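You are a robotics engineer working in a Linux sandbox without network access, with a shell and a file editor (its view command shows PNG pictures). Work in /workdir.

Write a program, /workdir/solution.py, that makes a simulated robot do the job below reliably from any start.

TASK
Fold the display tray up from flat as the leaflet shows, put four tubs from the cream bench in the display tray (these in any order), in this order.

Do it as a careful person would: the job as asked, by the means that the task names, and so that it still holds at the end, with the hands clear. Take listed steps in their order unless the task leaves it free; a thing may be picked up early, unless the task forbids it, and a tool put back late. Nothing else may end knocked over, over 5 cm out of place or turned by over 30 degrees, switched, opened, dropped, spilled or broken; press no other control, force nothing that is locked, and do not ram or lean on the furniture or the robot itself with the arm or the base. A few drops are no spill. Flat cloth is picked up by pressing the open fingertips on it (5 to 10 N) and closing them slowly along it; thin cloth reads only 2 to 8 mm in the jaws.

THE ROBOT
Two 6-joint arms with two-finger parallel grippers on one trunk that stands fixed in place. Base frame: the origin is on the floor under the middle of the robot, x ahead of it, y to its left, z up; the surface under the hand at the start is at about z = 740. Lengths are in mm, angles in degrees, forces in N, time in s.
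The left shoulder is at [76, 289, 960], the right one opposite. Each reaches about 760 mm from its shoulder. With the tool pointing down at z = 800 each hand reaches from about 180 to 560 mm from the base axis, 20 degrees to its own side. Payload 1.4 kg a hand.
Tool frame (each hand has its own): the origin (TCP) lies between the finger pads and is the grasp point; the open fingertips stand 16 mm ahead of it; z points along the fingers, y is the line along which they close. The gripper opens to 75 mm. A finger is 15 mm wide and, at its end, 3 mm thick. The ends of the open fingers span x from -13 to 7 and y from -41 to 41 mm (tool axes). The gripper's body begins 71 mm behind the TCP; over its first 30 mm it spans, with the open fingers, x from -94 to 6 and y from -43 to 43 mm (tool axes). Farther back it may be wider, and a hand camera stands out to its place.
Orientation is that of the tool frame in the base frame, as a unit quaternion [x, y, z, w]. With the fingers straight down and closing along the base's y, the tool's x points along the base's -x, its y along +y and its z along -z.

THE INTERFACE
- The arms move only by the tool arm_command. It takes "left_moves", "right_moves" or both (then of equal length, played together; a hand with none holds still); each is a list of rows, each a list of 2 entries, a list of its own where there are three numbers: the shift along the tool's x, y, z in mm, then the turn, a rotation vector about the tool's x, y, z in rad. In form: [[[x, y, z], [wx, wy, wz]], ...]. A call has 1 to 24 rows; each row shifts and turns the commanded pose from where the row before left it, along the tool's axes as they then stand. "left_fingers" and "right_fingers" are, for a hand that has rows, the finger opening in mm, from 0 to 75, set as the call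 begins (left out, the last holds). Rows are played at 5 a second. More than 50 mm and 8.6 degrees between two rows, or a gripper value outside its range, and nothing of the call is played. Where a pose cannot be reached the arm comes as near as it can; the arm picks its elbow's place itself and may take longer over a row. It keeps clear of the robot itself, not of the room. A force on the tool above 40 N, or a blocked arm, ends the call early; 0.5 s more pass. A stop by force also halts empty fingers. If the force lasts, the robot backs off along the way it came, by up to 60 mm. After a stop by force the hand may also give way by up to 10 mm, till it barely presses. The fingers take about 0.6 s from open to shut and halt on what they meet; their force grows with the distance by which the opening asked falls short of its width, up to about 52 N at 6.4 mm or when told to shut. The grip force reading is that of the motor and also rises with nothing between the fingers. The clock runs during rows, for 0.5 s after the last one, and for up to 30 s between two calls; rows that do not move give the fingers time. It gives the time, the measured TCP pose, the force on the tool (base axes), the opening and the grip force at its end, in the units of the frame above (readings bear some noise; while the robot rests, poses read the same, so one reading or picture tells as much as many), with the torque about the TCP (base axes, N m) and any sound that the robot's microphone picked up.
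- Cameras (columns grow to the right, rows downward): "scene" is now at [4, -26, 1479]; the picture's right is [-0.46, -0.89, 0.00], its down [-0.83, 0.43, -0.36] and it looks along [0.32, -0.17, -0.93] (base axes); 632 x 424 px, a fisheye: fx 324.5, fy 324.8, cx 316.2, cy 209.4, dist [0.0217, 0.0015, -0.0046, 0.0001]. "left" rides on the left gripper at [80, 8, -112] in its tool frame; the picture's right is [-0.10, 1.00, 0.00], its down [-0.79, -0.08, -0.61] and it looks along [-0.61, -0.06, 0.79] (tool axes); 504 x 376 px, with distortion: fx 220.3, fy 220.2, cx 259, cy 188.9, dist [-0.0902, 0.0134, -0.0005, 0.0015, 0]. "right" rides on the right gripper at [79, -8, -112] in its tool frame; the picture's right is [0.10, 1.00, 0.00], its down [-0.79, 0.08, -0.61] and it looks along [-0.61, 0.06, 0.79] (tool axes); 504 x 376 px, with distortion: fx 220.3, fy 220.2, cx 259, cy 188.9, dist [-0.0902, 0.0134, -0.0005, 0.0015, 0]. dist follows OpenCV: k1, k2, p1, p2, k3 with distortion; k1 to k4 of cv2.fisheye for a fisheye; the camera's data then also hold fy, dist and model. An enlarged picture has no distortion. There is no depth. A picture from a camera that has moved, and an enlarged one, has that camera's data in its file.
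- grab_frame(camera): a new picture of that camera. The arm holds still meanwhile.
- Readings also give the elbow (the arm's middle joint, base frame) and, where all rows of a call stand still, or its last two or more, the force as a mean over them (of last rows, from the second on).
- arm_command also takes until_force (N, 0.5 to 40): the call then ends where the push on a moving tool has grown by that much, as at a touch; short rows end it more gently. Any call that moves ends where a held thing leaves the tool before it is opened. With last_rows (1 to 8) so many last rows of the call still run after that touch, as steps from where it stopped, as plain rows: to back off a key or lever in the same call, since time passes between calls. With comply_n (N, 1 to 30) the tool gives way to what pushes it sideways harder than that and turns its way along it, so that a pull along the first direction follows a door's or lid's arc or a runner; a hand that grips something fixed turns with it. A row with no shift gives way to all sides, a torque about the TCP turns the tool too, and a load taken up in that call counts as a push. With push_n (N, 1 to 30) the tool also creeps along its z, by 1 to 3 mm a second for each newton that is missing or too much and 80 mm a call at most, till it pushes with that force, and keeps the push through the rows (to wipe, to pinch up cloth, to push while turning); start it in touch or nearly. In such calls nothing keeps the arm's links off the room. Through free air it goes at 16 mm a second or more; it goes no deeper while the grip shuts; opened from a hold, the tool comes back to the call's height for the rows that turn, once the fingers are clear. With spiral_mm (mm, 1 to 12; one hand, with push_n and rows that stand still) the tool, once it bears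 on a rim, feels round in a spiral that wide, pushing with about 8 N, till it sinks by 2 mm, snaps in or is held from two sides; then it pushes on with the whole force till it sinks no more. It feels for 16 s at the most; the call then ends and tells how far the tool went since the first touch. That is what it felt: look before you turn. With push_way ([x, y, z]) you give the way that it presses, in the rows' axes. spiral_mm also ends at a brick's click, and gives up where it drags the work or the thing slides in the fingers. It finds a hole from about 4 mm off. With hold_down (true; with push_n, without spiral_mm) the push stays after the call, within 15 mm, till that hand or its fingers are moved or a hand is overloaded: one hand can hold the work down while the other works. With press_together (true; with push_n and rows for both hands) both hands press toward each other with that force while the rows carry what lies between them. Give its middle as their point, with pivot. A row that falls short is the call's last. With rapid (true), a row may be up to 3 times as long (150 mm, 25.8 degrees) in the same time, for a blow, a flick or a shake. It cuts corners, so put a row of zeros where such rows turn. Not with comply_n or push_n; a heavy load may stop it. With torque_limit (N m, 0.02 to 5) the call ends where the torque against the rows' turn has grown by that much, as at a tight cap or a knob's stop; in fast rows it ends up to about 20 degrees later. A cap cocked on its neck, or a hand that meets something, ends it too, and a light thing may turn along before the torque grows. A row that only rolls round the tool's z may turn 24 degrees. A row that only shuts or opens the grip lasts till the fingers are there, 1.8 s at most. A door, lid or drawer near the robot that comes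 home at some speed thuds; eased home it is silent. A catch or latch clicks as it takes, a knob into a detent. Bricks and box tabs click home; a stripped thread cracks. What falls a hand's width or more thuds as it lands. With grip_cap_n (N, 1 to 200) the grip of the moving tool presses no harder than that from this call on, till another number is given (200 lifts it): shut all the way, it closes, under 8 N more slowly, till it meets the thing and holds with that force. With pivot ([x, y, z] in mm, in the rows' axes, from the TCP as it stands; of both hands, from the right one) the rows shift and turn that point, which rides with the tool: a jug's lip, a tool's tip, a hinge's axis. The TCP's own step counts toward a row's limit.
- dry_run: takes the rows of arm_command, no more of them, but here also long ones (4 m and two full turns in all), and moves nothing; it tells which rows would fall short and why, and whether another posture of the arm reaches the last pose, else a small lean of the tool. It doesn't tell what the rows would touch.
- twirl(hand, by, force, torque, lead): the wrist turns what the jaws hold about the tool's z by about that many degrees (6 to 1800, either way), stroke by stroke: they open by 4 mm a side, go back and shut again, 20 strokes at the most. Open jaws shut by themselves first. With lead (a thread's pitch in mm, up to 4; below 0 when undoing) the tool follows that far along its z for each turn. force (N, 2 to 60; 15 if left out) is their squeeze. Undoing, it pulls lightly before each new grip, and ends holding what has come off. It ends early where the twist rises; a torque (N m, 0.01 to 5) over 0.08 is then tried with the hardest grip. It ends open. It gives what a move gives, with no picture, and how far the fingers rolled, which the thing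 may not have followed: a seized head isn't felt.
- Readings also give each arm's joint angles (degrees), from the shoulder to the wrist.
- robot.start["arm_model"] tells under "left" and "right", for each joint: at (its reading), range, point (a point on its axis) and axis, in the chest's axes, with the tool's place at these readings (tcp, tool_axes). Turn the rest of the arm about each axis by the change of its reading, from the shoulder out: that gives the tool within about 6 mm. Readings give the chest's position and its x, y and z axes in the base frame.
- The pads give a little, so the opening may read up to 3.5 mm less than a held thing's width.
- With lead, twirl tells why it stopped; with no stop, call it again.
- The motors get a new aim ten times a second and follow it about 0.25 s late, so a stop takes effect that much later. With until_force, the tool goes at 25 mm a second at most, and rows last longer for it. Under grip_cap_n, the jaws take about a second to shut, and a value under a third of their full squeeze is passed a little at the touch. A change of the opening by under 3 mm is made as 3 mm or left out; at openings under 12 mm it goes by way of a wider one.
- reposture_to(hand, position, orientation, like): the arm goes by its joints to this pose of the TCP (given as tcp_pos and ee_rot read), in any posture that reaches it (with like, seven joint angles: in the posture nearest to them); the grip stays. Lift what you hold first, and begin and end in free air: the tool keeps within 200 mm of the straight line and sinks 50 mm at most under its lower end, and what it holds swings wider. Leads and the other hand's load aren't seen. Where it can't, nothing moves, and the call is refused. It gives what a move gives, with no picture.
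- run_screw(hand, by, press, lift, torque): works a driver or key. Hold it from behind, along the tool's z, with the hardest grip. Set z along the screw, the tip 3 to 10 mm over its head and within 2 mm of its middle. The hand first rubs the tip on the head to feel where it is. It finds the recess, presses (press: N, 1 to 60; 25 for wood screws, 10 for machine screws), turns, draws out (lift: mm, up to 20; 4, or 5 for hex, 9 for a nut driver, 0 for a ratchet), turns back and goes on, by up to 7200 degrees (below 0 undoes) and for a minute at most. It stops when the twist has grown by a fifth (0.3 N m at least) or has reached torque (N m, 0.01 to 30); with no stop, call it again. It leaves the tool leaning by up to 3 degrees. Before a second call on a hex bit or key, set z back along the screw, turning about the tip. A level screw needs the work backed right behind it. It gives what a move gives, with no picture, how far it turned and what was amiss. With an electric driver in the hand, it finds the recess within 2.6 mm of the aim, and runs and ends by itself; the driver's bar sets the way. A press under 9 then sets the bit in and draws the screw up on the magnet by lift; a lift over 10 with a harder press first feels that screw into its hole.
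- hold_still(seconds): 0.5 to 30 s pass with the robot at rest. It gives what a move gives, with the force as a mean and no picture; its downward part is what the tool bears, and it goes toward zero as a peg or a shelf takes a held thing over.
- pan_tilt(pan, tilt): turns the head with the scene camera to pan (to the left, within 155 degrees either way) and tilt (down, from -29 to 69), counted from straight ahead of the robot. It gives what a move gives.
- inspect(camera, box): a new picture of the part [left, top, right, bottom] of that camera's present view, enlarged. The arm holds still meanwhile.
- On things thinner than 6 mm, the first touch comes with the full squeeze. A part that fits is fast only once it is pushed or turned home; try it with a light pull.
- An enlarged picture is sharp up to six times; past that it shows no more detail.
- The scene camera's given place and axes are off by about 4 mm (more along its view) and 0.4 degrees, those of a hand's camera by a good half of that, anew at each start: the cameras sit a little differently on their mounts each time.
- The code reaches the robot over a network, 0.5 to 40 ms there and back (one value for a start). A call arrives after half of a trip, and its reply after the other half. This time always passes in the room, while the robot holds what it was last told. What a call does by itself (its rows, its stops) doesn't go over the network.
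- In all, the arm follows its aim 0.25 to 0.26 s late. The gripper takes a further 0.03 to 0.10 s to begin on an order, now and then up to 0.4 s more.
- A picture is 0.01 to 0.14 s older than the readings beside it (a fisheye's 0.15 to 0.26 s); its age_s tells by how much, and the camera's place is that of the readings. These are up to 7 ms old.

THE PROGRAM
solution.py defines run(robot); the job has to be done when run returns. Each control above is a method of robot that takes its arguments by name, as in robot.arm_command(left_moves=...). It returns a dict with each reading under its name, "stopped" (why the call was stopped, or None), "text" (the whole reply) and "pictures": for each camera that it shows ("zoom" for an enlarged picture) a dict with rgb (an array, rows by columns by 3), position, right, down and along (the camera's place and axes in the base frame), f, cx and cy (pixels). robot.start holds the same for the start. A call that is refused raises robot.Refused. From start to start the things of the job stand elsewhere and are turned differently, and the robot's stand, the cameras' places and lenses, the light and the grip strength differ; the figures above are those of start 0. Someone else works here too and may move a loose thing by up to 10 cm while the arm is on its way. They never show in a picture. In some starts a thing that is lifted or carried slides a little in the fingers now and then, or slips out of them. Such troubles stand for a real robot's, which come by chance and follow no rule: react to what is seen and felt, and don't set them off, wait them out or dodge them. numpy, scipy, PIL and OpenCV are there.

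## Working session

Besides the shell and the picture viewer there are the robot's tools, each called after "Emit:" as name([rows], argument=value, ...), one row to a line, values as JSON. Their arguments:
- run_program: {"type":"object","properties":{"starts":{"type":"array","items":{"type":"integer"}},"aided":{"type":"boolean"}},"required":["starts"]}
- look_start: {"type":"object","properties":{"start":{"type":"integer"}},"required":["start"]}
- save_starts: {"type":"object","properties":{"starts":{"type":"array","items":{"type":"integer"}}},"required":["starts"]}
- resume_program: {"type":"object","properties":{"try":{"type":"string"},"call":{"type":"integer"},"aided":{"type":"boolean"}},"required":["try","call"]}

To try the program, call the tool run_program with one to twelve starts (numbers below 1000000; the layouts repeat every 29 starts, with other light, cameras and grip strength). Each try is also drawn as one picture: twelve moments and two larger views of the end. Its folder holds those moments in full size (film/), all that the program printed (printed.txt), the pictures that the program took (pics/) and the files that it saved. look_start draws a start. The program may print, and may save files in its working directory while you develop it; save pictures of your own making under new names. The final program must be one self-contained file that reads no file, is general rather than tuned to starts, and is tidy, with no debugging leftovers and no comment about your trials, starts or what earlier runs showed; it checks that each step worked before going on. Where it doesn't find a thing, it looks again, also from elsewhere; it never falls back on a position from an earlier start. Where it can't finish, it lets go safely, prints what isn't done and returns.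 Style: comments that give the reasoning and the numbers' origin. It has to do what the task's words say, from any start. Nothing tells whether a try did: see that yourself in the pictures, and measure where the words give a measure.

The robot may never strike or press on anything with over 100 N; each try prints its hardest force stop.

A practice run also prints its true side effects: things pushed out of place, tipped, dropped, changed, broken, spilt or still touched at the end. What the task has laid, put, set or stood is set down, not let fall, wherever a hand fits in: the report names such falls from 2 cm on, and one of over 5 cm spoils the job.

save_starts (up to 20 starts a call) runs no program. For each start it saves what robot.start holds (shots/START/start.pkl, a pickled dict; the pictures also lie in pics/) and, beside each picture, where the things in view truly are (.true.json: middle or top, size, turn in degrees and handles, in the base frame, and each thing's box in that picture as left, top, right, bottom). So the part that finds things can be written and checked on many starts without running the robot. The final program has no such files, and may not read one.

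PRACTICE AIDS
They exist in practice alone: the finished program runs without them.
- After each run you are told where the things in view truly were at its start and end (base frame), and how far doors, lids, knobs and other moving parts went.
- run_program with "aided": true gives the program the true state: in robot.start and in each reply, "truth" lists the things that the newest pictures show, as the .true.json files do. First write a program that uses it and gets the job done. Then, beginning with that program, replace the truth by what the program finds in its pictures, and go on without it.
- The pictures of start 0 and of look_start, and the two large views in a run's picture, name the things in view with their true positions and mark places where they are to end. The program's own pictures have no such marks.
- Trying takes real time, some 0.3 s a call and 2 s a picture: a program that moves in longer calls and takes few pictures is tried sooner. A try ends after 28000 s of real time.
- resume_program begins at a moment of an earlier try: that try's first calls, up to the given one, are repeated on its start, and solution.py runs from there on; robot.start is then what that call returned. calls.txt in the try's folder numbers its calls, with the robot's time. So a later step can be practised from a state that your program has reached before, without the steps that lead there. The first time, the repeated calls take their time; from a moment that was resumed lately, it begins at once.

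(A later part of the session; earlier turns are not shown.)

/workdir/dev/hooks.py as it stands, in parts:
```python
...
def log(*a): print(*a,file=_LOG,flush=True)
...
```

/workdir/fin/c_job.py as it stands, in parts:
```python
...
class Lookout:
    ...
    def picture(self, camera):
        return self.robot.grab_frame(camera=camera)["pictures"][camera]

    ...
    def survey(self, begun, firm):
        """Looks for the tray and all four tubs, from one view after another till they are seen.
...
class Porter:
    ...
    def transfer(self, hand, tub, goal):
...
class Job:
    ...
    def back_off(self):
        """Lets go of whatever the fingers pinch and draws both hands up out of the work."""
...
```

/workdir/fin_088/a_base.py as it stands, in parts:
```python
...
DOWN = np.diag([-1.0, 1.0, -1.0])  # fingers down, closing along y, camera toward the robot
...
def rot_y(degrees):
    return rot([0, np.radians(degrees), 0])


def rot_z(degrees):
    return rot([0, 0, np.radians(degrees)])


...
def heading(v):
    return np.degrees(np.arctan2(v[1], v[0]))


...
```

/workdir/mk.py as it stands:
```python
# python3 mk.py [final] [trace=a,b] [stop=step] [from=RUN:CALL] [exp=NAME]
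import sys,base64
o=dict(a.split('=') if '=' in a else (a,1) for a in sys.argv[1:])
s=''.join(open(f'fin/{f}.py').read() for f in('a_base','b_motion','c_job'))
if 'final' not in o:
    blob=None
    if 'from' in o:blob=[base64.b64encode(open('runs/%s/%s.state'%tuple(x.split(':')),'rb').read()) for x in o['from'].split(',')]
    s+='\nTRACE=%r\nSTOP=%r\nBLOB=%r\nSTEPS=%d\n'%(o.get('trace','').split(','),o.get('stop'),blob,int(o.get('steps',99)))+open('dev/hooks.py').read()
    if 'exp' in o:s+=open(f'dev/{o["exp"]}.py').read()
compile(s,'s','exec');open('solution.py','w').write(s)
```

```bash
cd /workdir; cat > dev/far.py <<'E'

def experiment(j):
    H,L,P,b=j.hands,j.lookout,j.porter,j.belief
    hand='right'
    for lean,goal in ((50,(728,-340)),(55,(690,-290)),(55,(735,-330)),(55,(520,-200))):
      try:
        L.survey(j.folder.begun,j.folder.firm)
        tub=L.tubs[0];goal=np.array(goal,float)
        P.plan=lambda hand,tub,goal,others:tuple(rot_z(heading(p-H.arms[hand].turret))@rot_y(-lean)@DOWN for p in (tub,goal))
        P.transfer(hand,tub,goal)
        L.picture('scene');log('@@',lean,tub,goal,[(t['centre'],t['tilt']) for t in H.robot.truth if t['name']=='tub' and t['centre'][1]<-100])
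      except Interrupted as e:
        log('@@ interrupted',e);j.back_off()
E
python3 mk.py from=088_start30061:376 exp=far; sed -n '/^STEP 114/,/^STEP 351/p' runs/088_start30052/log.txt | cut -c1-200 | head -150
```

```text
STEP 114 t 150 real 333 fold_side right site [430.  75.]
 115   153 pin         l [10.6 -2.3 95.5] L [24  9] e [ 0.5 -2.1  0.4] F [ 2 -5  0] w 0.0 37.1
   see left True q 0.85 m 2 [431.   79.5] 1.2  | T 
 118   155 pin         l [12.2 -6.1 10.9] L [25  9] e [ 2.3 -5.7 -1.3] F [ 1 -1  1] w 0.0 37.3
 119   157 pin         l [12.4 -9.6  0. ] L [25  8] e [-23.1   8.5  21.7] F [ 2  2 28] w 0.0 37.7
 120   161 pin         r [146.4  -0.8 109.5] L [6 9] e [-3.4 -0.7 -0.5] F [ 2 -5 -2] w 59.8 0.0
   see right True q 0.70 m 6 [432.1  76.6] 1.4  | T 
 123   163 lift_edge   r [106.1   0.1  13.6] L [4 9] e [ 1.4  0.3 -1.2] F [0 0 1] w 59.8 0.0
 124   164 lift_edge   r [104.7  -1.7  -0.1] L [4 9] e [-0.2  1.7  0.8] F [-1  4  9] w 59.8 0.0
 125   166 lift_edge   r [91.9 -3.   0.9] L [6 9] e [32.6 -0.2 -5.9] F [12  1  9] w 61.0 5.3
 125   166 lift_edge   l [12.1 -8.5  1.7] L [25  8] e [-7.9  8.9 17.1] F [11  2 28] w 0.0 37.1
 126   169 lift_edge   r [32.2 -2.  44.1] L [13  9] e [0.1 1.3 0.9] F [ 6 -5  1] w 59.8 0.1
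 127   170 lift_edge   r [89.3 -0.7 47. ] L [5 9] e [-0.5 -0.6 -0.8] F [-4  5 -2] w 59.8 0.1
 127   170 lift_edge   l [ 15.5 -11.3  -1.1] L [25  8] e [-20.4   7.   20.7] F [ 3  0 28] w 0.0 37.4
 128   171 lift_edge   r [132.1   1.5  77.6] L [14 10] e [ 2.3  1.6 -0.6] F [-2  5 -1] w 59.8 0.1
   see right True q 0.72 m 5 [431.3  76.8] 1.6 [2 0 0 0 0 0 0 0 0 0 0 0] | T 
 131   173 lift_edge   r [106.   -1.1  15. ] L [4 9] e [ 1.3 -1.   0.2] F [0 0 2] w 59.8 0.0
 132   175 lift_edge   r [104.8  -2.5  -0.9] L [4 9] e [-0.2  1.  -0.1] F [ 1 -1  2] w 59.8 0.0
 133   177 lift_edge   r [93.3 -2.7 -0.8] L [5 9] e [33.9  0.1 -6.8] F [15 -3  6] w 61.0 5.0
 133   177 lift_edge   l [11.4 -7.2  2.2] L [25  8] e [-8.8 10.  17.6] F [12  0 27] w 0.0 36.4
 134   180 lift_edge   r [32.7 -2.5 42.4] L [13  9] e [-0.9  0.9 -0. ] F [ 4 -6  1] w 59.8 0.0
 135   181 lift_edge   r [93.2 -0.6 46.4] L [5 9] e [ 2.  -0.4 -0.6] F [-4  5 -2] w 59.8 0.1
 135   181 lift_edge   l [14.8 -9.7 -0.2] L [24  8] e [-21.2   8.6  21.6] F [ 3 -1 28] w 0.0 37.3
 136   182 lift_edge   r [131.3   1.9  76.4] L [14 10] e [ 1.5  1.9 -1.7] F [-2  4 -2] w 59.8 0.1
   see right True q 0.73 m 2 [430.9  76.8] 1.6 [5 0 0 0 0 0 0 0 0 0 0 0] | T 
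 139   184 lift_edge   r [105.   -2.4  15.9] L [4 9] e [ 0.3 -2.2  1.2] F [0 0 2] w 59.8 0.0
 140   186 lift_edge   r [104.7  -3.2  -0.6] L [4 9] e [-0.3  0.2  0.2] F [1 0 3] w 59.8 0.0
 141   188 lift_edge   r [93.2 -2.2 -0.8] L [5 9] e [33.7  0.5 -7.1] F [14 -1  4] w 61.0 5.6
 141   188 lift_edge   l [11.2 -6.7  2.8] L [25  9] e [-9.  10.4 18.4] F [11  1 27] w 0.0 37.1
 142   190 lift_edge   r [56.9 -2.  41. ] L [7 9] e [21.6  1.4 -2.6] F [ 8 -4  3] w 60.2 2.3
 143   192 lift_edge   r [92.9 -1.3 47.5] L [5 9] e [ 2.  -1.1  0.1] F [-4  6 -1] w 59.8 0.1
 143   192 lift_edge   l [14.  -9.6  0.3] L [24  8] e [-22.1   8.5  22.3] F [ 6  0 28] w 0.0 37.0
 144   193 lift_edge   r [132.8   1.7  76.3] L [14  9] e [ 3.   1.8 -1.8] F [-2  5 -1] w 59.8 0.1
   see right True q 0.73 m 5 [430.6  76.9] 1.6 [39  0  0  0  0  0  0  0  0  0  0  0] | T 
 147   195 over_fold   r [129.    3.2  78.3] L [15 10] e [-0.5  2.8  0.6] F [0 1 0] w 0.0 38.5
 148   196 over_fold   r [139.2  -2.    8. ] L [29  9] e [ 1.  -1.8 -2.1] F [ 1 -1  2] w 0.0 38.8
 150   203 over_fold   r [48.4 -4.5 13.2] L [29  9] e [-10.4  12.   17.9] F [ 7  2 20] w 0.0 38.6
 151   206 over_fold   r [123.3   1.7  92.1] L [30 10] e [-1.6  1.6  2.2] F [-2  3 -1] w 0.0 39.2
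   angle ('wall', np.int64(-1)) 82 | T 
 153   208 fold_side   l [12.7 -5.3  3.4] L [25  9] e [-14.4   6.5  17.2] F [ 4 -1 19] w 0.0 37.0
 154   210 fold_ear    r [138.1  97.8  10.6] L [20  4] e [-3.1  3.6  0.8] F [ 2 -9  1] w 0.0 38.5
 155   215 fold_ear    r [54.2 50.7 13.9] L [8 9] e [-4.5  0.3 -0.6] F [-7  7 -1] w 0.0 38.5
 156   218 fold_ear    r [38.5 75.6 94.2] L [ 9 19] e [-0.1  1.1 -1.8] F [ 1  1 -1] w 0.0 38.7
 157   219 stand_wall  r [116.7  -1.3  29. ] L [24  9] e [ 1.6 -1.1 -1.1] F [1 1 1] w 0.0 39.1
 158   221 stand_wall  r [82.1  0.3 33.6] L [26  9] e [ 6.1  0.7 -1.7] F [ 9 -5  4] w 0.0 38.2
 159   223 stand_wall  r [133.5   3.4 102.2] L [25 10] e [-1.5  3.2  2.3] F [-1  0 -2] w 0.0 38.7
   angle ('ear', np.int64(-1), np.int64(1)) 77 | T 
 161   225 fold_ear    r [142.9 -97.1  10.5] L [19 -1] e [ 1.4 -2.9  0.3] F [1 1 1] w 0.0 38.9
 163   231 fold_ear    r [ 55.2 -53.1  15.7] L [ 7 20] e [-3.5  2.1  0.4] F [ 3 -3  2] w 0.0 38.1
 164   234 fold_ear    r [ 34.7 -72.5  97.5] L [10 20] e [-3.7  0.7  1.7] F [ 0  1 -2] w 0.0 38.7
 165   236 stand_wall  r [118.4  -3.6  31.2] L [24  9] e [ 3.2 -3.4  1. ] F [1 0 2] w 0.0 38.6
 166   237 stand_wall  r [82.5  0.5 34.9] L [26  9] e [ 6.6  0.9 -0.4] F [ 8 -5  3] w 0.0 38.3
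 167   239 stand_wall  r [131.6   3.1 100.7] L [25 10] e [-3.5  3.   0.9] F [ 0  1 -2] w 0.0 39.4
   angle ('ear', np.int64(-1), np.int64(-1)) 78 | T 
 169   240 unpin       l [ 9.1 -1.1  9.4] L [25  9] e [-0.6 -1.1  1.3] F [ 0  0 -2] w 0.0 37.4
 170   242 unpin       l [ 17.9   3.2 102.7] L [25 10] e [-1.8  2.9  2.9] F [ 0  0 -2] w 0.0 37.3
   see scene True q 0.97 m 3 [429.2  76.6] 1.3 [81 78 77  0  0  0  0  0  0  0  0  0] | T 
   found [402.2 423.4] [ 343. -315.] [304.8 422.2] [ 487.9 -343.2] filled 0 | T  
STEP 173 t 245 real 526 fold_side left site [430.  75.]
 174   250 pin         r [ 8.2 -2.  96.9] L [25  9] e [-1.9 -1.9  1.9] F [ 3 -6  0] w 0.0 38.1
   see right True q 0.73 m 1 [429.2  76.7] 1.2 [81 78 77  0  0  0  0  0  0  0  0  0] | T 
 177   252 pin         r [10.3 -3.3 13.7] L [24  8] e [ 0.2 -3.1  1.6] F [-1  0  2] w 0.0 39.0
 178   254 pin         r [16.4 -7.9 -6.4] L [23  8] e [-26.7   9.6  24.7] F [ 2 -1 23] w 0.0 38.6
 179   257 pin         l [149.7  -2.9 110.8] L [5 9] e [-0.2 -2.8  0.7] F [ 0 -5 -1] w 60.5 0.0
   see left True q 0.71 m 8 [429.9  79. ] 1.1 [81 81 79  0  0  0  0  0  0  0  0  0] | T 
 182   259 lift_edge   l [108.9  -6.4  15.7] L [4 8] e [ 4.2 -6.1  0.8] F [0 1 2] w 60.5 0.0
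 183   260 lift_edge   l [105.8  -4.9   4.6] L [4 9] e [ 2.1 -0.8  4.2] F [ 1 -3 16] w 60.4 0.1
!! lift_edge stopped in row 9 (right hand): the force on the tool passed its limit at 40 N (the readings are from after the stop); the commanded pose is now the measured one []
 184   262 lift_edge   l [102.   -5.    6.1] L [4 8] e [0. 0. 0.] F [-1  2  2] w 60.5 0.0
 184   262 lift_edge   r [10.5 -6.6  2.6] L [25  7] e [0. 0. 0.] F [-1  4  6] w 0.0 0.1
   SNAP 2 !!lift_edge 
PRINT fold_side was interrupted: stopped in row 9 (right hand): the force on the tool passed its limit at 40 N (the readings are from after the stop); the commanded pose is now the measured one
 186   265 back_off    l [103.3  -5.6 118.7] L [4 9] e [ 0.2  2.  -0.3] F [-1  1 -3] w 60.5 0.0
 187   267 back_off    r [ 17.3  -9.9 117.8] L [24  7] e [-1.7 -0.8 -2.8] F [-1  1 -2] w 0.0 0.0
reposture right [-1.1 -1.3 -0.6] None
reposture left [ 0.   0.  -0.5] None
   see scene True q 0.86 m 8 [427.4  79.3] 1.2 [81 80 79 29 -4 -3  0  0  0  0  0  0] | T 
   found [ 342.8 -315.4] [401.9 423. ] [304.5 421.7] [ 487.6 -343.6] filled 0 | T  
STEP 192 t 273 real 572 fold_side left site [430.  75.]
 193   278 pin         r [10.4  0.4 93.9] L [25  9] e [ 0.5  0.5 -1.2] F [ 2 -4  0] w 0.0 0.0
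   see right False q 0.32 m 0 [427.4  79.3] 1.2 [81 80 79 29 -4 -3  0  0  0  0  0  0] | T 
   see scene True q 0.76 m 0 [427.5  79.4] 1.2 [81 80 79 29 -4 -3  0  0  0  0  0  0] | T 
 197   280 pin         r [12.3 -5.2 10.4] L [24  9] e [ 2.2 -4.9 -1.7] F [0 0 2] w 0.0 0.1
 198   282 pin         r [16.4 -9.8 -5. ] L [24  8] e [-26.8   8.1  26.2] F [ 3 -1 28] w 0.0 0.0
 199   285 pin         l [151.8  -0.5 111.4] L [5 9] e [ 1.9 -0.4  1.4] F [ 1 -4  0] w 60.5 0.1
   see left True q 0.51 m 19 [427.9  90.2] 0.3 [81 81 79 28 -4 -3  0  0  0  0  0  0] | T 
 202   287 over_fold   l [137.5   0.1 111.3] L [ 5 10] e [0.4 2.9 1.5] F [ 0 -1  1] w 0.0 34.4
 203   289 over_fold   l [136.3  -4.8   9.9] L [30  9] e [-1.8 -4.6 -0.2] F [0 0 0] w 0.0 34.6
 205   295 over_fold   l [ 53.1 -16.    5.7] L [27  7] e [-1.   0.6  2.7] F [ 3 -3  8] w 0.0 34.6
 206   299 over_fold   l [124.4   2.1  89.4] L [30 10] e [-0.6  2.  -0.5] F [-1  1 -3] w 0.0 33.6
   angle ('wall', np.int64(1)) 54 | T 
 208   300 over_fold   l [124.3   0.2  90. ] L [30  9] e [-0.7  0.2 -0. ] F [-1  2 -2] w 0.0 34.8
 209   301 over_fold   l [137.8  -4.5   8.1] L [30  9] e [-0.1 -4.3 -2.1] F [ 0 -1  1] w 0.0 34.9
 211   307 over_fold   l [ 53.  -15.1   5.9] L [27  7] e [-1.1  1.5  2.9] F [1 2 9] w 0.0 35.0
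 212   311 over_fold   l [123.7  -0.   88.6] L [30 10] e [-1.3 -0.1 -1.3] F [ 0  0 -2] w 0.0 34.0
   angle ('wall', np.int64(1)) 54 | T 
 214   312 over_fold   l [123.8  -1.9  88.7] L [30  9] e [-1.2 -1.9 -1.3] F [-1  0 -3] w 0.0 34.5
 215   313 over_fold   l [138.2  -2.6   9.3] L [30  9] e [ 0.3 -2.4 -1. ] F [0 0 2] w 0.0 34.7
 217   319 over_fold   l [ 52.8 -16.    5.7] L [28  7] e [-1.2  0.6  2.7] F [ 4 -2 10] w 0.0 35.1
 218   323 over_fold   l [125.    1.1  89.4] L [30 10] e [ 0.1  1.1 -0.6] F [ 0  0 -2] w 0.0 34.8
   angle ('wall', np.int64(1)) 54 | T 
PRINT fold_side was interrupted: the long wall does not stay up
 220   326 back_off    r [ 33.   -8.8 121.2] L [25  8] e [-2.5  3.9  0.8] F [-1  0 -2] w 0.0 0.0
 221   327 back_off    l [135.7  -2.3 122.2] L [30 10] e [0.8 1.2 0.9] F [ 0  1 -2] w 0.0 34.2
   see scene True q 0.91 m 34 [423.9  75.2] 1.1 [81 81 79 30 -4 -3  0  0  0  0  0  0] | T 
   found [ 342.5 -315.9] [401.7 422.5] [304.2 421.3] [ 487.4 -344.1] filled 0 | T  
STEP 224 t 331 real 667 fold_side left site [430.  75.]
 225   336 pin         r [ 8.9  0.9 96.4] L [25  7] e [-1.2  0.9  1.4] F [ 1 -2  0] w 0.0 0.1
   see right False q 0.29 m 0 [423.9  75.2] 1.1 [81 81 79 30 -4 -3  0  0  0  0  0  0] | T 
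   see scene True q 0.75 m 0 [424.   75.4] 1.1 [81 81 79 29 -4 -3  0  0  0  0  0  0] | T 
 229   338 pin         r [10.7 -1.6 12.8] L [24  7] e [ 0.6 -1.4  0.7] F [-1 -1  3] w 0.0 0.1
 230   340 pin         r [13.5 -8.5 -2.1] L [25  6] e [-28.8   7.7  28.4] F [ 3 -1 27] w 0.0 0.0
 231   343 pin         l [151.1  -1.3 108.9] L [5 7] e [ 1.4 -1.2 -1.1] F [ 2 -4  0] w 60.0 0.1
   see left True q 0.49 m 18 [424.4  85.3] 0.1 [81 81 80 28 -4 -3  0  0  0  0  0  0] | T 
 234   345 over_fold   l [137.8  -1.3 109.1] L [5 8] e [-0.6  1.8 -0.7] F [ 1 -2  0] w 0.0 35.1
 235   347 over_fold   l [138.7  -3.6  10.1] L [30  7] e [ 0.9 -3.4 -0.1] F [1 0 2] w 0.0 34.3
 237   353 over_fold   l [ 53.1 -14.1   6.1] L [28  5] e [-1.2  0.5  2.9] F [ 3 -3  6] w 0.0 34.7
 238   357 over_fold   l [124.1   2.8  88.4] L [30  8] e [-0.7  2.7 -1.7] F [-1  2 -2] w 0.0 34.1
   angle ('wall', np.int64(1)) 53 | T 
 240   358 over_fold   l [124.4   1.   88.9] L [30  7] e [-0.4  1.  -1.3] F [-1  1 -2] w 0.0 34.7
 241   359 over_fold   l [136.5  -1.    9. ] L [30  7] e [-1.4 -0.9 -1.2] F [0 0 1] w 0.0 34.1
 243   365 over_fold   l [ 52.3 -12.6   5.9] L [28  6] e [-2.   1.9  2.8] F [ 4 -1  7] w 0.0 34.1
 244   369 over_fold   l [125.6   1.3  88.2] L [30  8] e [ 0.7  1.3 -1.9] F [-1  0 -4] w 0.0 34.9
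   angle ('wall', np.int64(1)) 53 | T 
 246   370 over_fold   l [125.5  -0.1  89.3] L [30  7] e [ 0.6 -0.  -0.8] F [-1  1 -2] w 0.0 34.2
 247   371 over_fold   l [136.1  -4.   10.3] L [30  7] e [-1.7 -3.9  0.2] F [ 1 -1  2] w 0.0 34.8
 249   377 over_fold   l [ 51.3 -11.9   5.6] L [28  6] e [-2.9  2.5  2.5] F [ 4  5 12] w 0.0 34.0
 250   381 over_fold   l [125.6   0.9  88. ] L [30  8] e [ 0.8  0.8 -2. ] F [ 0  0 -3] w 0.0 34.2
   angle ('wall', np.int64(1)) 53 | T 
PRINT fold_side was interrupted: the long wall does not stay up
 252   384 back_off    r [ 30.6  -9.6 121.1] L [26  6] e [-1.2  1.1  0.6] F [-1  0 -2] w 0.0 0.1
 253   385 back_off    l [135.2  -3.4 118.9] L [30  8] e [-0.5 -0.1 -2.4] F [ 0  1 -2] w 0.0 35.1
   see scene True q 0.91 m 32 [421.7  72.2] 1.1 [81 81 80 30 -4 -3  0  0  0  0  0  0] | T 
   found [ 342.3 -316.2] [401.4 422.3] [303.9 421.1] [ 487.2 -344.4] filled 0 | T  
STEP 256 t 389 real 752 fold_side left site [430.  75.]
 257   394 pin         r [14.1  0.3 97.5] L [25  6] e [4.1 0.4 2.4] F [ 4 -6  0] w 0.0 0.0
   see right False q 0.28 m 0 [421.7  72.2] 1.1 [81 81 80 30 -4 -3  0  0  0  0  0  0] | T 
   see scene True q 0.75 m 0 [421.5  72.1] 1.1 [81 81 80 29 -4 -3  0  0  0  0  0  0] | T 
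 261   396 pin         r [11.6 -3.3 12.4] L [24  6] e [ 1.5 -3.1  0.2] F [ 1 -1  1] w 0.0 0.1
 262   398 pin         r [15.5 -7.6 -2.8] L [24  5] e [-26.5   7.4  27. ] F [ 4  0 28] w 0.0 0.1
 263   401 pin         l [150.   -3.1 108.3] L [5 6] e [ 0.2 -2.9 -1.7] F [ 0 -4  0] w 59.8 0.1
   see left True q 0.55 m 21 [422.1  81.4] 0.1 [81 81 80 28 -4 -3  0  0  0  0  0  0] | T 
 266   403 over_fold   l [137.1  -4.6 106. ] L [5 7] e [-2.5 -1.6 -3.8] F [1 2 0] w 0.0 34.2
 267   405 over_fold   l [137.4  -5.7  11. ] L [30  6] e [-0.5 -5.5  0.9] F [0 0 1] w 0.0 34.2
 269   411 over_fold   l [ 51.6 -12.2   5.7] L [28  5] e [-3.   0.9  2.6] F [ 3 -4 11] w 0.0 35.3
 270   415 over_fold   l [124.1   3.2  89.5] L [30  6] e [-0.8  3.1 -0.7] F [ 0  1 -2] w 0.0 35.0
   angle ('wall', np.int64(1)) 50 | T 
 272   416 over_fold   l [124.4   1.6  89.9] L [30  6] e [-0.5  1.6 -0.4] F [-2  0 -1] w 0.0 34.6
 273   417 over_fold   l [136.7  -3.2   9.6] L [30  6] e [-1.2 -3.1 -0.6] F [ 0 -1  2] w 0.0 34.9
 275   423 over_fold   l [ 50.9 -11.3   5.7] L [28  5] e [-3.7  1.7  2.6] F [ 3  2 11] w 0.0 34.6
```

Emit:
resume_program(try="088_start30061", call=376, aided=true)

```text
start 30061: the program ran to its end; ended at 689 s after 74 calls; force stops 0; side effects: none; picture: runs/090_start30061/film.png
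truly, at the start (base frame, mm): display tray middle [516.0, 101.0, 741.0], turned 123.0 degrees; tub middle [523.0, -199.0, 780.0], turned -52.0 degrees; display tray inside top [512.0, 99.0, 743.0], turned 123.0 degrees; tub middle [625.0, -159.0, 780.0], turned -12.0 degrees; tub middle [301.0, 40.0, 780.0], turned -56.0 degrees; tub middle [362.0, 317.0, 780.0], turned -43.0 degrees; display tray right back ear middle [362.0, 146.0, 741.0], turned to 0.0 degrees (shut 90.0, open 0.0); display tray right inner wall middle [425.0, 241.0, 741.0], turned to 0.0 degrees (shut 90.0, open 0.0); display tray right wall top middle [439.0, 218.0, 741.0], turned to 0.0 degrees (shut 90.0, open 0.0); display tray right outer wall middle [454.0, 195.0, 741.0], turned to 0.0 degrees (shut 90.0, open 0.0); display tray back wall middle [427.0, 43.0, 741.0], turned to 0.0 degrees (shut 90.0, open 0.0); display tray right front ear middle [537.0, 260.0, 741.0], turned to 0.0 degrees (shut 90.0, open 0.0); display tray front wall middle [604.0, 159.0, 741.0], turned to 0.0 degrees (shut 90.0, open 0.0); display tray left back ear middle [495.0, -58.0, 741.0], turned to 0.0 degrees (shut 90.0, open 0.0); display tray left outer wall middle [577.0, 7.0, 741.0], turned to 0.0 degrees (shut 90.0, open 0.0); display tray left wall top middle [592.0, -16.0, 741.0], turned to 0.0 degrees (shut 90.0, open 0.0)
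truly, at the end (base frame, mm): display tray middle [489.0, 40.0, 741.0], turned 89.0 degrees; tub middle [518.0, 70.0, 783.0], turned -61.0 degrees; display tray inside top [485.0, 40.0, 743.0], turned 89.0 degrees; tub middle [453.0, 75.0, 783.0], turned -55.0 degrees; tub middle [514.0, -3.0, 783.0], turned 7.0 degrees; tub middle [502.0, -205.0, 780.0], turned -50.0 degrees; display tray left wall top middle [488.0, -45.0, 789.0], turned to 92.1 degrees (shut 90.0, open 0.0); display tray left outer wall middle [488.0, -49.0, 766.0], turned to 89.4 degrees (shut 90.0, open 0.0); display tray left inner wall middle [488.0, -41.0, 766.0], turned to 87.0 degrees (shut 90.0, open 0.0); display tray left back ear middle [443.0, -45.0, 765.0], turned to 89.7 degrees (shut 90.0, open 0.0); display tray front wall middle [571.0, 39.0, 766.0], turned to 89.4 degrees (shut 90.0, open 0.0); display tray back wall middle [407.0, 41.0, 766.0], turned to 89.4 degrees (shut 90.0, open 0.0); display tray right wall top middle [490.0, 125.0, 789.0], turned to 91.4 degrees (shut 90.0, open 0.0); display tray right inner wall middle [490.0, 121.0, 766.0], turned to 87.8 degrees (shut 90.0, open 0.0); display tray right outer wall middle [490.0, 128.0, 766.0], turned to 89.4 degrees (shut 90.0, open 0.0); display tray right back ear middle [445.0, 126.0, 765.0], turned to 89.7 degrees (shut 90.0, open 0.0)
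truly, parts that move: display tray right back ear turns from 90 (shut) to 0 (open) degrees: 0 at the start, 0 to 89.7 on the way, 89.7 at the end; display tray right inner wall turns from 90 (shut) to 0 (open) degrees: 0 at the start, 0 to 87.8 on the way, 87.8 at the end; display tray right wall top turns from 90 (shut) to 0 (open) degrees: 0 at the start, 0 to 91.4 on the way, 91.4 at the end; display tray right outer wall turns from 90 (shut) to 0 (open) degrees: 0 at the start, 0 to 89.4 on the way, 89.4 at the end; display tray back wall turns from 90 (shut) to 0 (open) degrees: 0 at the start, 0 to 89.4 on the way, 89.4 at the end; display tray right front ear turns from 90 (shut) to 0 (open) degrees: 0 at the start, 0 to 0 on the way, 0 at the end; display tray front wall turns from 90 (shut) to 0 (open) degrees: 0 at the start, 0 to 89.4 on the way, 89.4 at the end; display tray left back ear turns from 90 (shut) to 0 (open) degrees: 0 at the start, 0 to 89.7 on the way, 89.7 at the end
```

```bash
cd /workdir; cut -c1-200 runs/090_start30061/log.txt | grep -v "found\|stray\|see scene" | head -60; sed -n '/^STEP 288/,/^STEP 351/p' runs/088_start30052/log.txt | cut -c1-160 | head -50; ls runs/088_start30052/pics | sed -n '60,100p' | tr '\n' ' '
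```

```text
 381   600 approach    r [391.3 229.7 122.2] L [-3 49] e [-2.3 -4.1 -2.4] F [-1 -8  1] w 75.0 0.0
   tubs right [ 702.1 -352.3] -> [ 719.8 -359.1] | T  (518,70,783) (453,75,783) (514,-3,783) (705,-358,780)
 384   601 approach    r [397.7 254.1 128.2] L [-4 51] e [-2.5  2.3  3.4] F [ 0 -8  0] w 75.0 0.1
   tubs right [ 719.8 -359.1] -> [ 718.3 -359.3] | T  (518,70,783) (453,75,783) (514,-3,783) (705,-358,780)
 387   605 pick        r [398.6 249.   52.7] L [-3 49] e [-1.9 -1.2 -2.9] F [-1 -4  2] w 75.0 0.1
 388   609 pick        r [399.  249.6  51.2] L [-4 49] e [-1.5 -0.7 -4.4] F [-1 -9  2] w 44.9 9.9
 389   610 transfer    r [381.1 260.5  73.4] L [-2 51] e [0.4 1.4 2. ] F [-1 -8  1] w 44.9 10.1
!! put_down stopped in row 3 (right hand): the force on the tool changed by as much as was asked; the commanded pose now lies on the row's line, as far along as the tool got []
 390   612 put_down    r [379.3 256.8  51. ] L [-2 50] e [0. 0. 0.] F [1 3 0] w 44.9 10.4
   SNAP 0 !!put_down (489,40,741|89) fw=89 lbe=90 liw=87 low=89 lwt=92 rbe=90 row=89 rwt=91
 392   613 put_down    r [379.4 256.9  51.2] L [-2 50] e [0.1 0.1 0.2] F [1 0 0] w 59.8 0.1
 393   615 put_down    r [381.4 259.9 126.7] L [-2 49] e [0.8 0.9 2.1] F [ 0 -3 -2] w 59.8 0.1
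@@ 50 [ 702.1 -352.3] [ 728. -340.] [([713.0, -340.0, 780.0], 0)]
reposture right [-3.5  0.4 -6.3] None
reposture left [0. 0. 0.] None
 401   624 approach    r [376.2 236.4 121.3] L [-2 54] e [ 0.7 -4.9 -4.3] F [-1 -7  0] w 75.0 0.0
   tubs right [ 708.9 -334.7] -> [ 729.6 -341.6] | T  (518,70,783) (453,75,783) (514,-3,783) (713,-340,780)
 404   626 approach    r [384.9 264.8 129.6] L [-3 56] e [2.7 2.4 3.5] F [-1 -9  1] w 75.0 0.1
   tubs right [ 729.6 -341.6] -> [ 729.  -340.5] | T  (518,70,783) (453,75,783) (514,-3,783) (713,-340,780)
 407   630 pick        r [382.5 259.9  55.2] L [-2 54] e [ 1.4 -1.7 -1.6] F [0 0 3] w 75.0 0.1
 408   633 pick        r [380.8 260.5  54.1] L [-2 55] e [-0.3 -1.2 -2.7] F [0 4 2] w 44.5 10.0
 409   634 transfer    r [331.2 216.5  70.7] L [ 1 54] e [ 1.1 -4.2 -3.2] F [-1  6 -2] w 44.5 10.0
 410   636 put_down    r [329.3 219.1  50.8] L [ 1 55] e [-1.2  7.4  9.7] F [ 0 -3  8] w 44.5 9.3
 411   638 put_down    r [329.8 220.3  53.3] L [ 1 55] e [-0.6  8.5 12.2] F [0 0 0] w 60.5 0.2
 412   640 put_down    r [328.7 222.7 126.6] L [ 1 55] e [-1.4  1.7  0.8] F [ 0  0 -3] w 60.5 0.0
@@ 55 [ 708.9 -334.7] [ 690. -290.] [([673.0, -292.0, 780.0], 0)]
 418   647 approach    r [328.3 198.3 121.8] L [ 2 54] e [ 1.4 -3.3 -3.8] F [ 0 -5  1] w 75.0 0.1
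   tubs right [ 669.6 -286.7] -> [ 686.  -290.6] | T  (518,70,783) (453,75,783) (514,-3,783) (673,-292,780)
 421   649 approach    r [331.3 220.5 128.1] L [ 1 56] e [0.6 2.1 2.1] F [ 0 -7  0] w 75.0 0.1
   tubs right [ 686.  -290.6] -> [ 684.5 -291. ] | T  (518,70,783) (453,75,783) (514,-3,783) (673,-292,780)
 424   653 pick        r [329.3 215.4  55.3] L [ 2 54] e [-1.7 -1.2 -1.4] F [0 0 3] w 75.0 0.0
 425   656 pick        r [329.  215.9  54.8] L [ 1 55] e [-2.  -0.8 -2. ] F [0 1 2] w 45.1 9.6
 426   658 transfer    r [369.4 268.1  77.3] L [-1 56] e [-0.8  1.1  2.3] F [ 1 -8  0] w 45.1 10.3
!! put_down stopped in row 3 (right hand): the force on the tool changed by as much as was asked; the commanded pose now lies on the row's line, as far along as the tool got []
 427   660 put_down    r [370.4 268.2  55.8] L [-1 56] e [0. 0. 0.] F [ 0 -3  2] w 45.1 10.3
   SNAP 1 !!put_down (489,40,741|89) fw=89 lbe=90 liw=87 low=89 lwt=92 rbe=90 riw=88 row=89 rwt=91
 429   661 put_down    r [370.2 269.2  56.6] L [-1 56] e [-0.2  1.   0.8] F [  0 -10   2] w 60.2 0.0
 430   662 put_down    r [371.  268.7 124.5] L [-1 56] e [ 0.8  1.7 -1.5] F [ 0  0 -3] w 60.2 0.1
@@ 55 [ 669.6 -286.7] [ 735. -330.] [([725.0, -330.0, 780.0], 0)]
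reposture right [-2.3  0.3 -2.8] None
reposture left [0. 0. 0.] None
 438   672 approach    r [366.1 248.3 122.2] L [-1 54] e [ 1.  -5.3 -3.5] F [ 0 -9  0] w 75.0 0.1
   tubs right [ 721.3 -324.7] -> [ 743.  -330.9] | T  (518,70,783) (453,75,783) (514,-3,783) (725,-330,780)
 441   673 approach    r [372.2 278.5 131.3] L [-2 57] e [1.  2.8 5.2] F [-1 -8  0] w 75.0 0.1
   tubs right [ 743.  -330.9] -> [ 740.2 -330.5] | T  (518,70,783) (453,75,783) (514,-3,783) (725,-330,780)
 444   677 pick        r [369.8 270.4  55.5] L [-2 55] e [-1.1 -2.2 -1.3] F [1 1 1] w 75.0 0.2
 445   680 pick        r [369.4 273.7  56.9] L [-2 55] e [-1.5  0.9  0. ] F [  0 -11   2] w 44.5 13.2
 446   684 transfer    r [239.1  49.4  75.6] L [11 52] e [-0.2 -1.9 -1. ] F [-1  4 -4] w 44.5 12.6
 447   686 put_down    r [240.1  44.3  49.3] L [10 52] e [-1.5  1.5  2.6] F [ 1 -1  5] w 44.5 13.0
 448   688 put_down    r [239.9  44.9  50.4] L [10 52] e [-1.6  2.2  3.8] F [-1  1  0] w 60.5 0.1
 449   689 put_down    r [239.8  55.9 129.1] L [10 54] e [0.4 4.4 3.2] F [ 0  1 -2] w 60.5 0.0
@@ 55 [ 721.3 -324.7] [ 520. -200.] [([502.0, -205.0, 780.0], 0)]
END t 689 real 176
STEP 288 t 448 real 845 swivel [430.  75.] -1.0038292070550199 site [430.  75.]
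 289   452 swivel      r [103.8 -74.3 105.3] L [ 9 19] e [ 2.4 -3.4 -3.1] F [ 2 -1  0] w 44.2 0.0
   see right True q 0.42 m 2 [420.2  70.1] 2.6 [81 81 80 29 -4 -3  0  0  0  0  0  0] | T 
 292   455 swivel      r [ 86.1 -41.6  24.8] L [10 20] e [-0.3 -1.5 -0.2] F [ 2 -4  2] w 44.2 0.1
 293   457 swivel      r [ 84.1 -39.1  25.8] L [10 20] e [-2.2  0.8  0.9] F [ 0 -1  1] w 2.2 50.0
 294   459 swivel      r [ 78.  -32.3  27.9] L [10 20] e [-0.9 -1.7  0.6] F [ 3 -4  2] w 2.5 21.7
 295   460 swivel      r [ 84.4 -39.1  27.8] L [10 20] e [-0.8 -1.9  0.5] F [-1  0  1] w 44.0 0.0
 296   462 swivel      r [ 93.5 -55.7  77.4] L [10 20] e [-1.1  0.4 -0.5] F [-3  3 -1] w 44.0 0.0
   see scene True q 0.93 m 1 [423.4  78.9] 2.2 [81 81 80  0  0  0  0  0  0  0  0  0] | T 
   found [ 341.9 -316.6] [304.  420.9] [401.4 422. ] [ 486.8 -344.8] filled 0 | T  
STEP 299 t 465 real 871 fold_side left site [430.  75.]
 300   470 pin         r [ 8.7 -3.8 96.3] L [25  8] e [-1.3 -3.8  1.3] F [ 4 -5  1] w 0.0 38.5
   see right True q 0.72 m 1 [423.4  77.9] 2.0 [81 81 80  0  0  0  0  0  0  0  0  0] | T 
 303   472 pin         r [ 9.2 -5.5 12.4] L [24  7] e [-1.  -5.3  0.3] F [ 0 -1  2] w 0.0 38.4
 304   475 pin         r [ 11.2 -10.4  -0.5] L [25  7] e [-31.2   6.7  30.3] F [ 5 -1 27] w 0.0 38.1
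 305   477 pin         l [148.3  -2.9 108.1] L [5 8] e [-1.5 -2.8 -1.8] F [ 1 -3 -1] w 60.2 0.1
   see left True q 0.73 m 6 [424.3  79.3] 2.0 [81 81 80  1  0  0  0  0  0  0  0  0] | T 
 308   479 lift_edge   l [106.1  -1.2  12.6] L [5 7] e [ 1.5 -1.  -2.4] F [ 1 -1  1] w 60.2 0.1
 309   480 lift_edge   l [105.3  -2.    4.8] L [4 8] e [1.7 1.7 4.2] F [ 0  1 20] w 60.1 0.1
 310   483 lift_edge   l [94.3 -2.   6.2] L [5 7] e [31.8  1.2 -4.1] F [11 -1 13] w 61.3 5.0
 310   483 lift_edge   r [ 8.5 -9.6  1.6] L [25  6] e [-16.    6.6  24.6] F [11  1 29] w 0.0 38.5
 311   485 lift_edge   l [39.2 -2.5 46.7] L [13  7] e [ 1.8  0.2 -1.4] F [ 0  1 -3] w 60.2 0.1
 312   486 lift_edge   l [90.2 -0.4 49.5] L [5 8] e [-1.9 -0.3 -3.2] F [-1 -1 -2] w 60.2 0.1
 312   486 lift_edge   r [ 12.5 -11.2  -1.4] L [25  6] e [-29.8   6.   29.4] F [ 1  0 29] w 0.0 38.4
 313   487 lift_edge   l [132.5  -0.7  74.1] L [14  8] e [ 2.7 -0.6 -3.9] F [-1  3 -1] w 60.2 0.0
   see left True q 0.69 m 2 [424.5  79.3] 1.9 [81 80 80 11  0  0  0  0  0  0  0  0] | T 
 316   490 lift_edge   l [103.5  -3.5  12.5] L [5 7] e [-1.3 -3.3 -2.4] F [0 1 2] w 60.2 0.1
 317   491 lift_edge   l [102.9  -3.    4.8] L [5 8] e [-0.7  0.8  4.3] F [ 0 -3 21] w 60.1 0.0
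 318   493 lift_edge   l [93.2 -2.6  6.2] L [5 7] e [30.7  0.5 -4. ] F [13 -3 12] w 61.4 5.0
 318   493 lift_edge   r [ 7.8 -8.6  3.4] L [26  6] e [-16.6   7.5  26.4] F [ 9  1 26] w 0.0 38.6
 319   495 lift_edge   l [56.2 -2.  44.7] L [8 7] e [18.6  0.9 -3.9] F [6 0 0] w 60.7 2.0
 320   497 lift_edge   l [90.4 -0.1 50.7] L [5 8] e [-0.7  0.  -1.8] F [-3  5 -2] w 60.2 0.1
 320   497 lift_edge   r [ 12.4 -11.5  -2. ] L [25  6] e [-29.9   5.8  28.7] F [ 3 -1 27] w 0.0 37.9
 321   498 lift_edge   l [130.6   1.9  74.3] L [14  8] e [ 0.8  1.9 -3.8] F [0 4 0] w 60.2 0.1
   see left True q 0.66 m 6 [424.4  79.2] 2.0 [81 80 80 41  0  0  0  0  0  0  0  0] | T 
 324   500 over_fold   l [128.1  -0.1  75.6] L [15  8] e [-1.3 -0.2 -2.6] F [-1  3 -2] w 0.0 37.7
 325   501 over_fold   l [137.8  -5.3   7.6] L [30  8] e [-0.1 -5.1 -2.6] F [ 2 -1  2] w 0.0 37.3
 327   508 over_fold   l [54.9 -3.5 13.5] L [28  8] e [ 0.2 11.3 10.7] F [15  1 27] w 0.0 37.1
 328   509 over_fold   l [55.2 -5.2  8.8] L [28  8] e [-3.8 12.7 13.4] F [13  3 30] w 0.0 37.9
 329   512 over_fold   l [123.2   2.3  88.9] L [30  8] e [-1.6  2.2 -1.2] F [-1  0 -2] w 0.0 37.3
   angle ('wall', np.int64(1)) 86 | T 
 331   514 fold_side   r [ 8.4 -6.7  5.5] L [26  7] e [-22.4   4.3  25.4] F [ 3  1 17] w 0.0 38.8
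 332   516 fold_ear    l [141.9  91.8   6.5] L [20  2] e [ 0.7 -2.1 -3.8] F [ 0 -1  3] w 0.0 37.4
 333   521 fold_ear    l [56.2 46.2 13.3] L [8 2] e [-2.3  0.2 -1.7] F [-2  6 -2] w 0.0 37.7
 334   523 fold_ear    l [37.4 67.4 92.5] L [11  3] e [-1.   2.4 -3.5] F [-1  1 -2] w 0.0 37.7
 335   525 stand_wall  l [115.6  -3.6  28.5] L [25  8] e [ 0.7 -3.3 -1.7] F [1 0 2] w 0.0 37.5
 336   527 stand_wall  l [82.5 -0.2 30.4] L [26  8] e [ 5.8  0.5 -3.9] F [ 6 -6  3] w 0.0 36.9
 337   528 stand_wall  l [134.1   3.   98.3] L [25  9] e [-0.8  2.8 -1.7] F [ 0  0 -3] w 0.0 37.4
   angle ('ear', np.int64(1), np.int64(1)) 86 | T 
 339   530 fold_ear    l [140.2 -99.2   8.5] L [20 -1] e [-1.1 -4.9 -1.8] F [0 0 2] w 0.0 37.7
109_zoom.png 122_scene.json 122_scene.png 123_zoom.json 123_zoom.png 134_scene.json 134_scene.png 135_zoom.json 135_zoom.png 138_left.json 138_left.png 144_right.json 144_right.png 153_right.json 153_right.png 162_right.json 162_right.png 171_right.json 171_right.png 178_zoom.json 178_zoom.png 187_zoom.json 187_zoom.png 196_zoom.json 196_zoom.png 201_scene.json 201_scene.png 202_zoom.json 202_zoom.png 205_right.json 205_right.png 210_left.json 210_left.png 215_zoom.json 215_zoom.png 222_scene.json 222_scene.png 223_zoom.json 223_zoom.png 226_right.json 226_right.png 
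```

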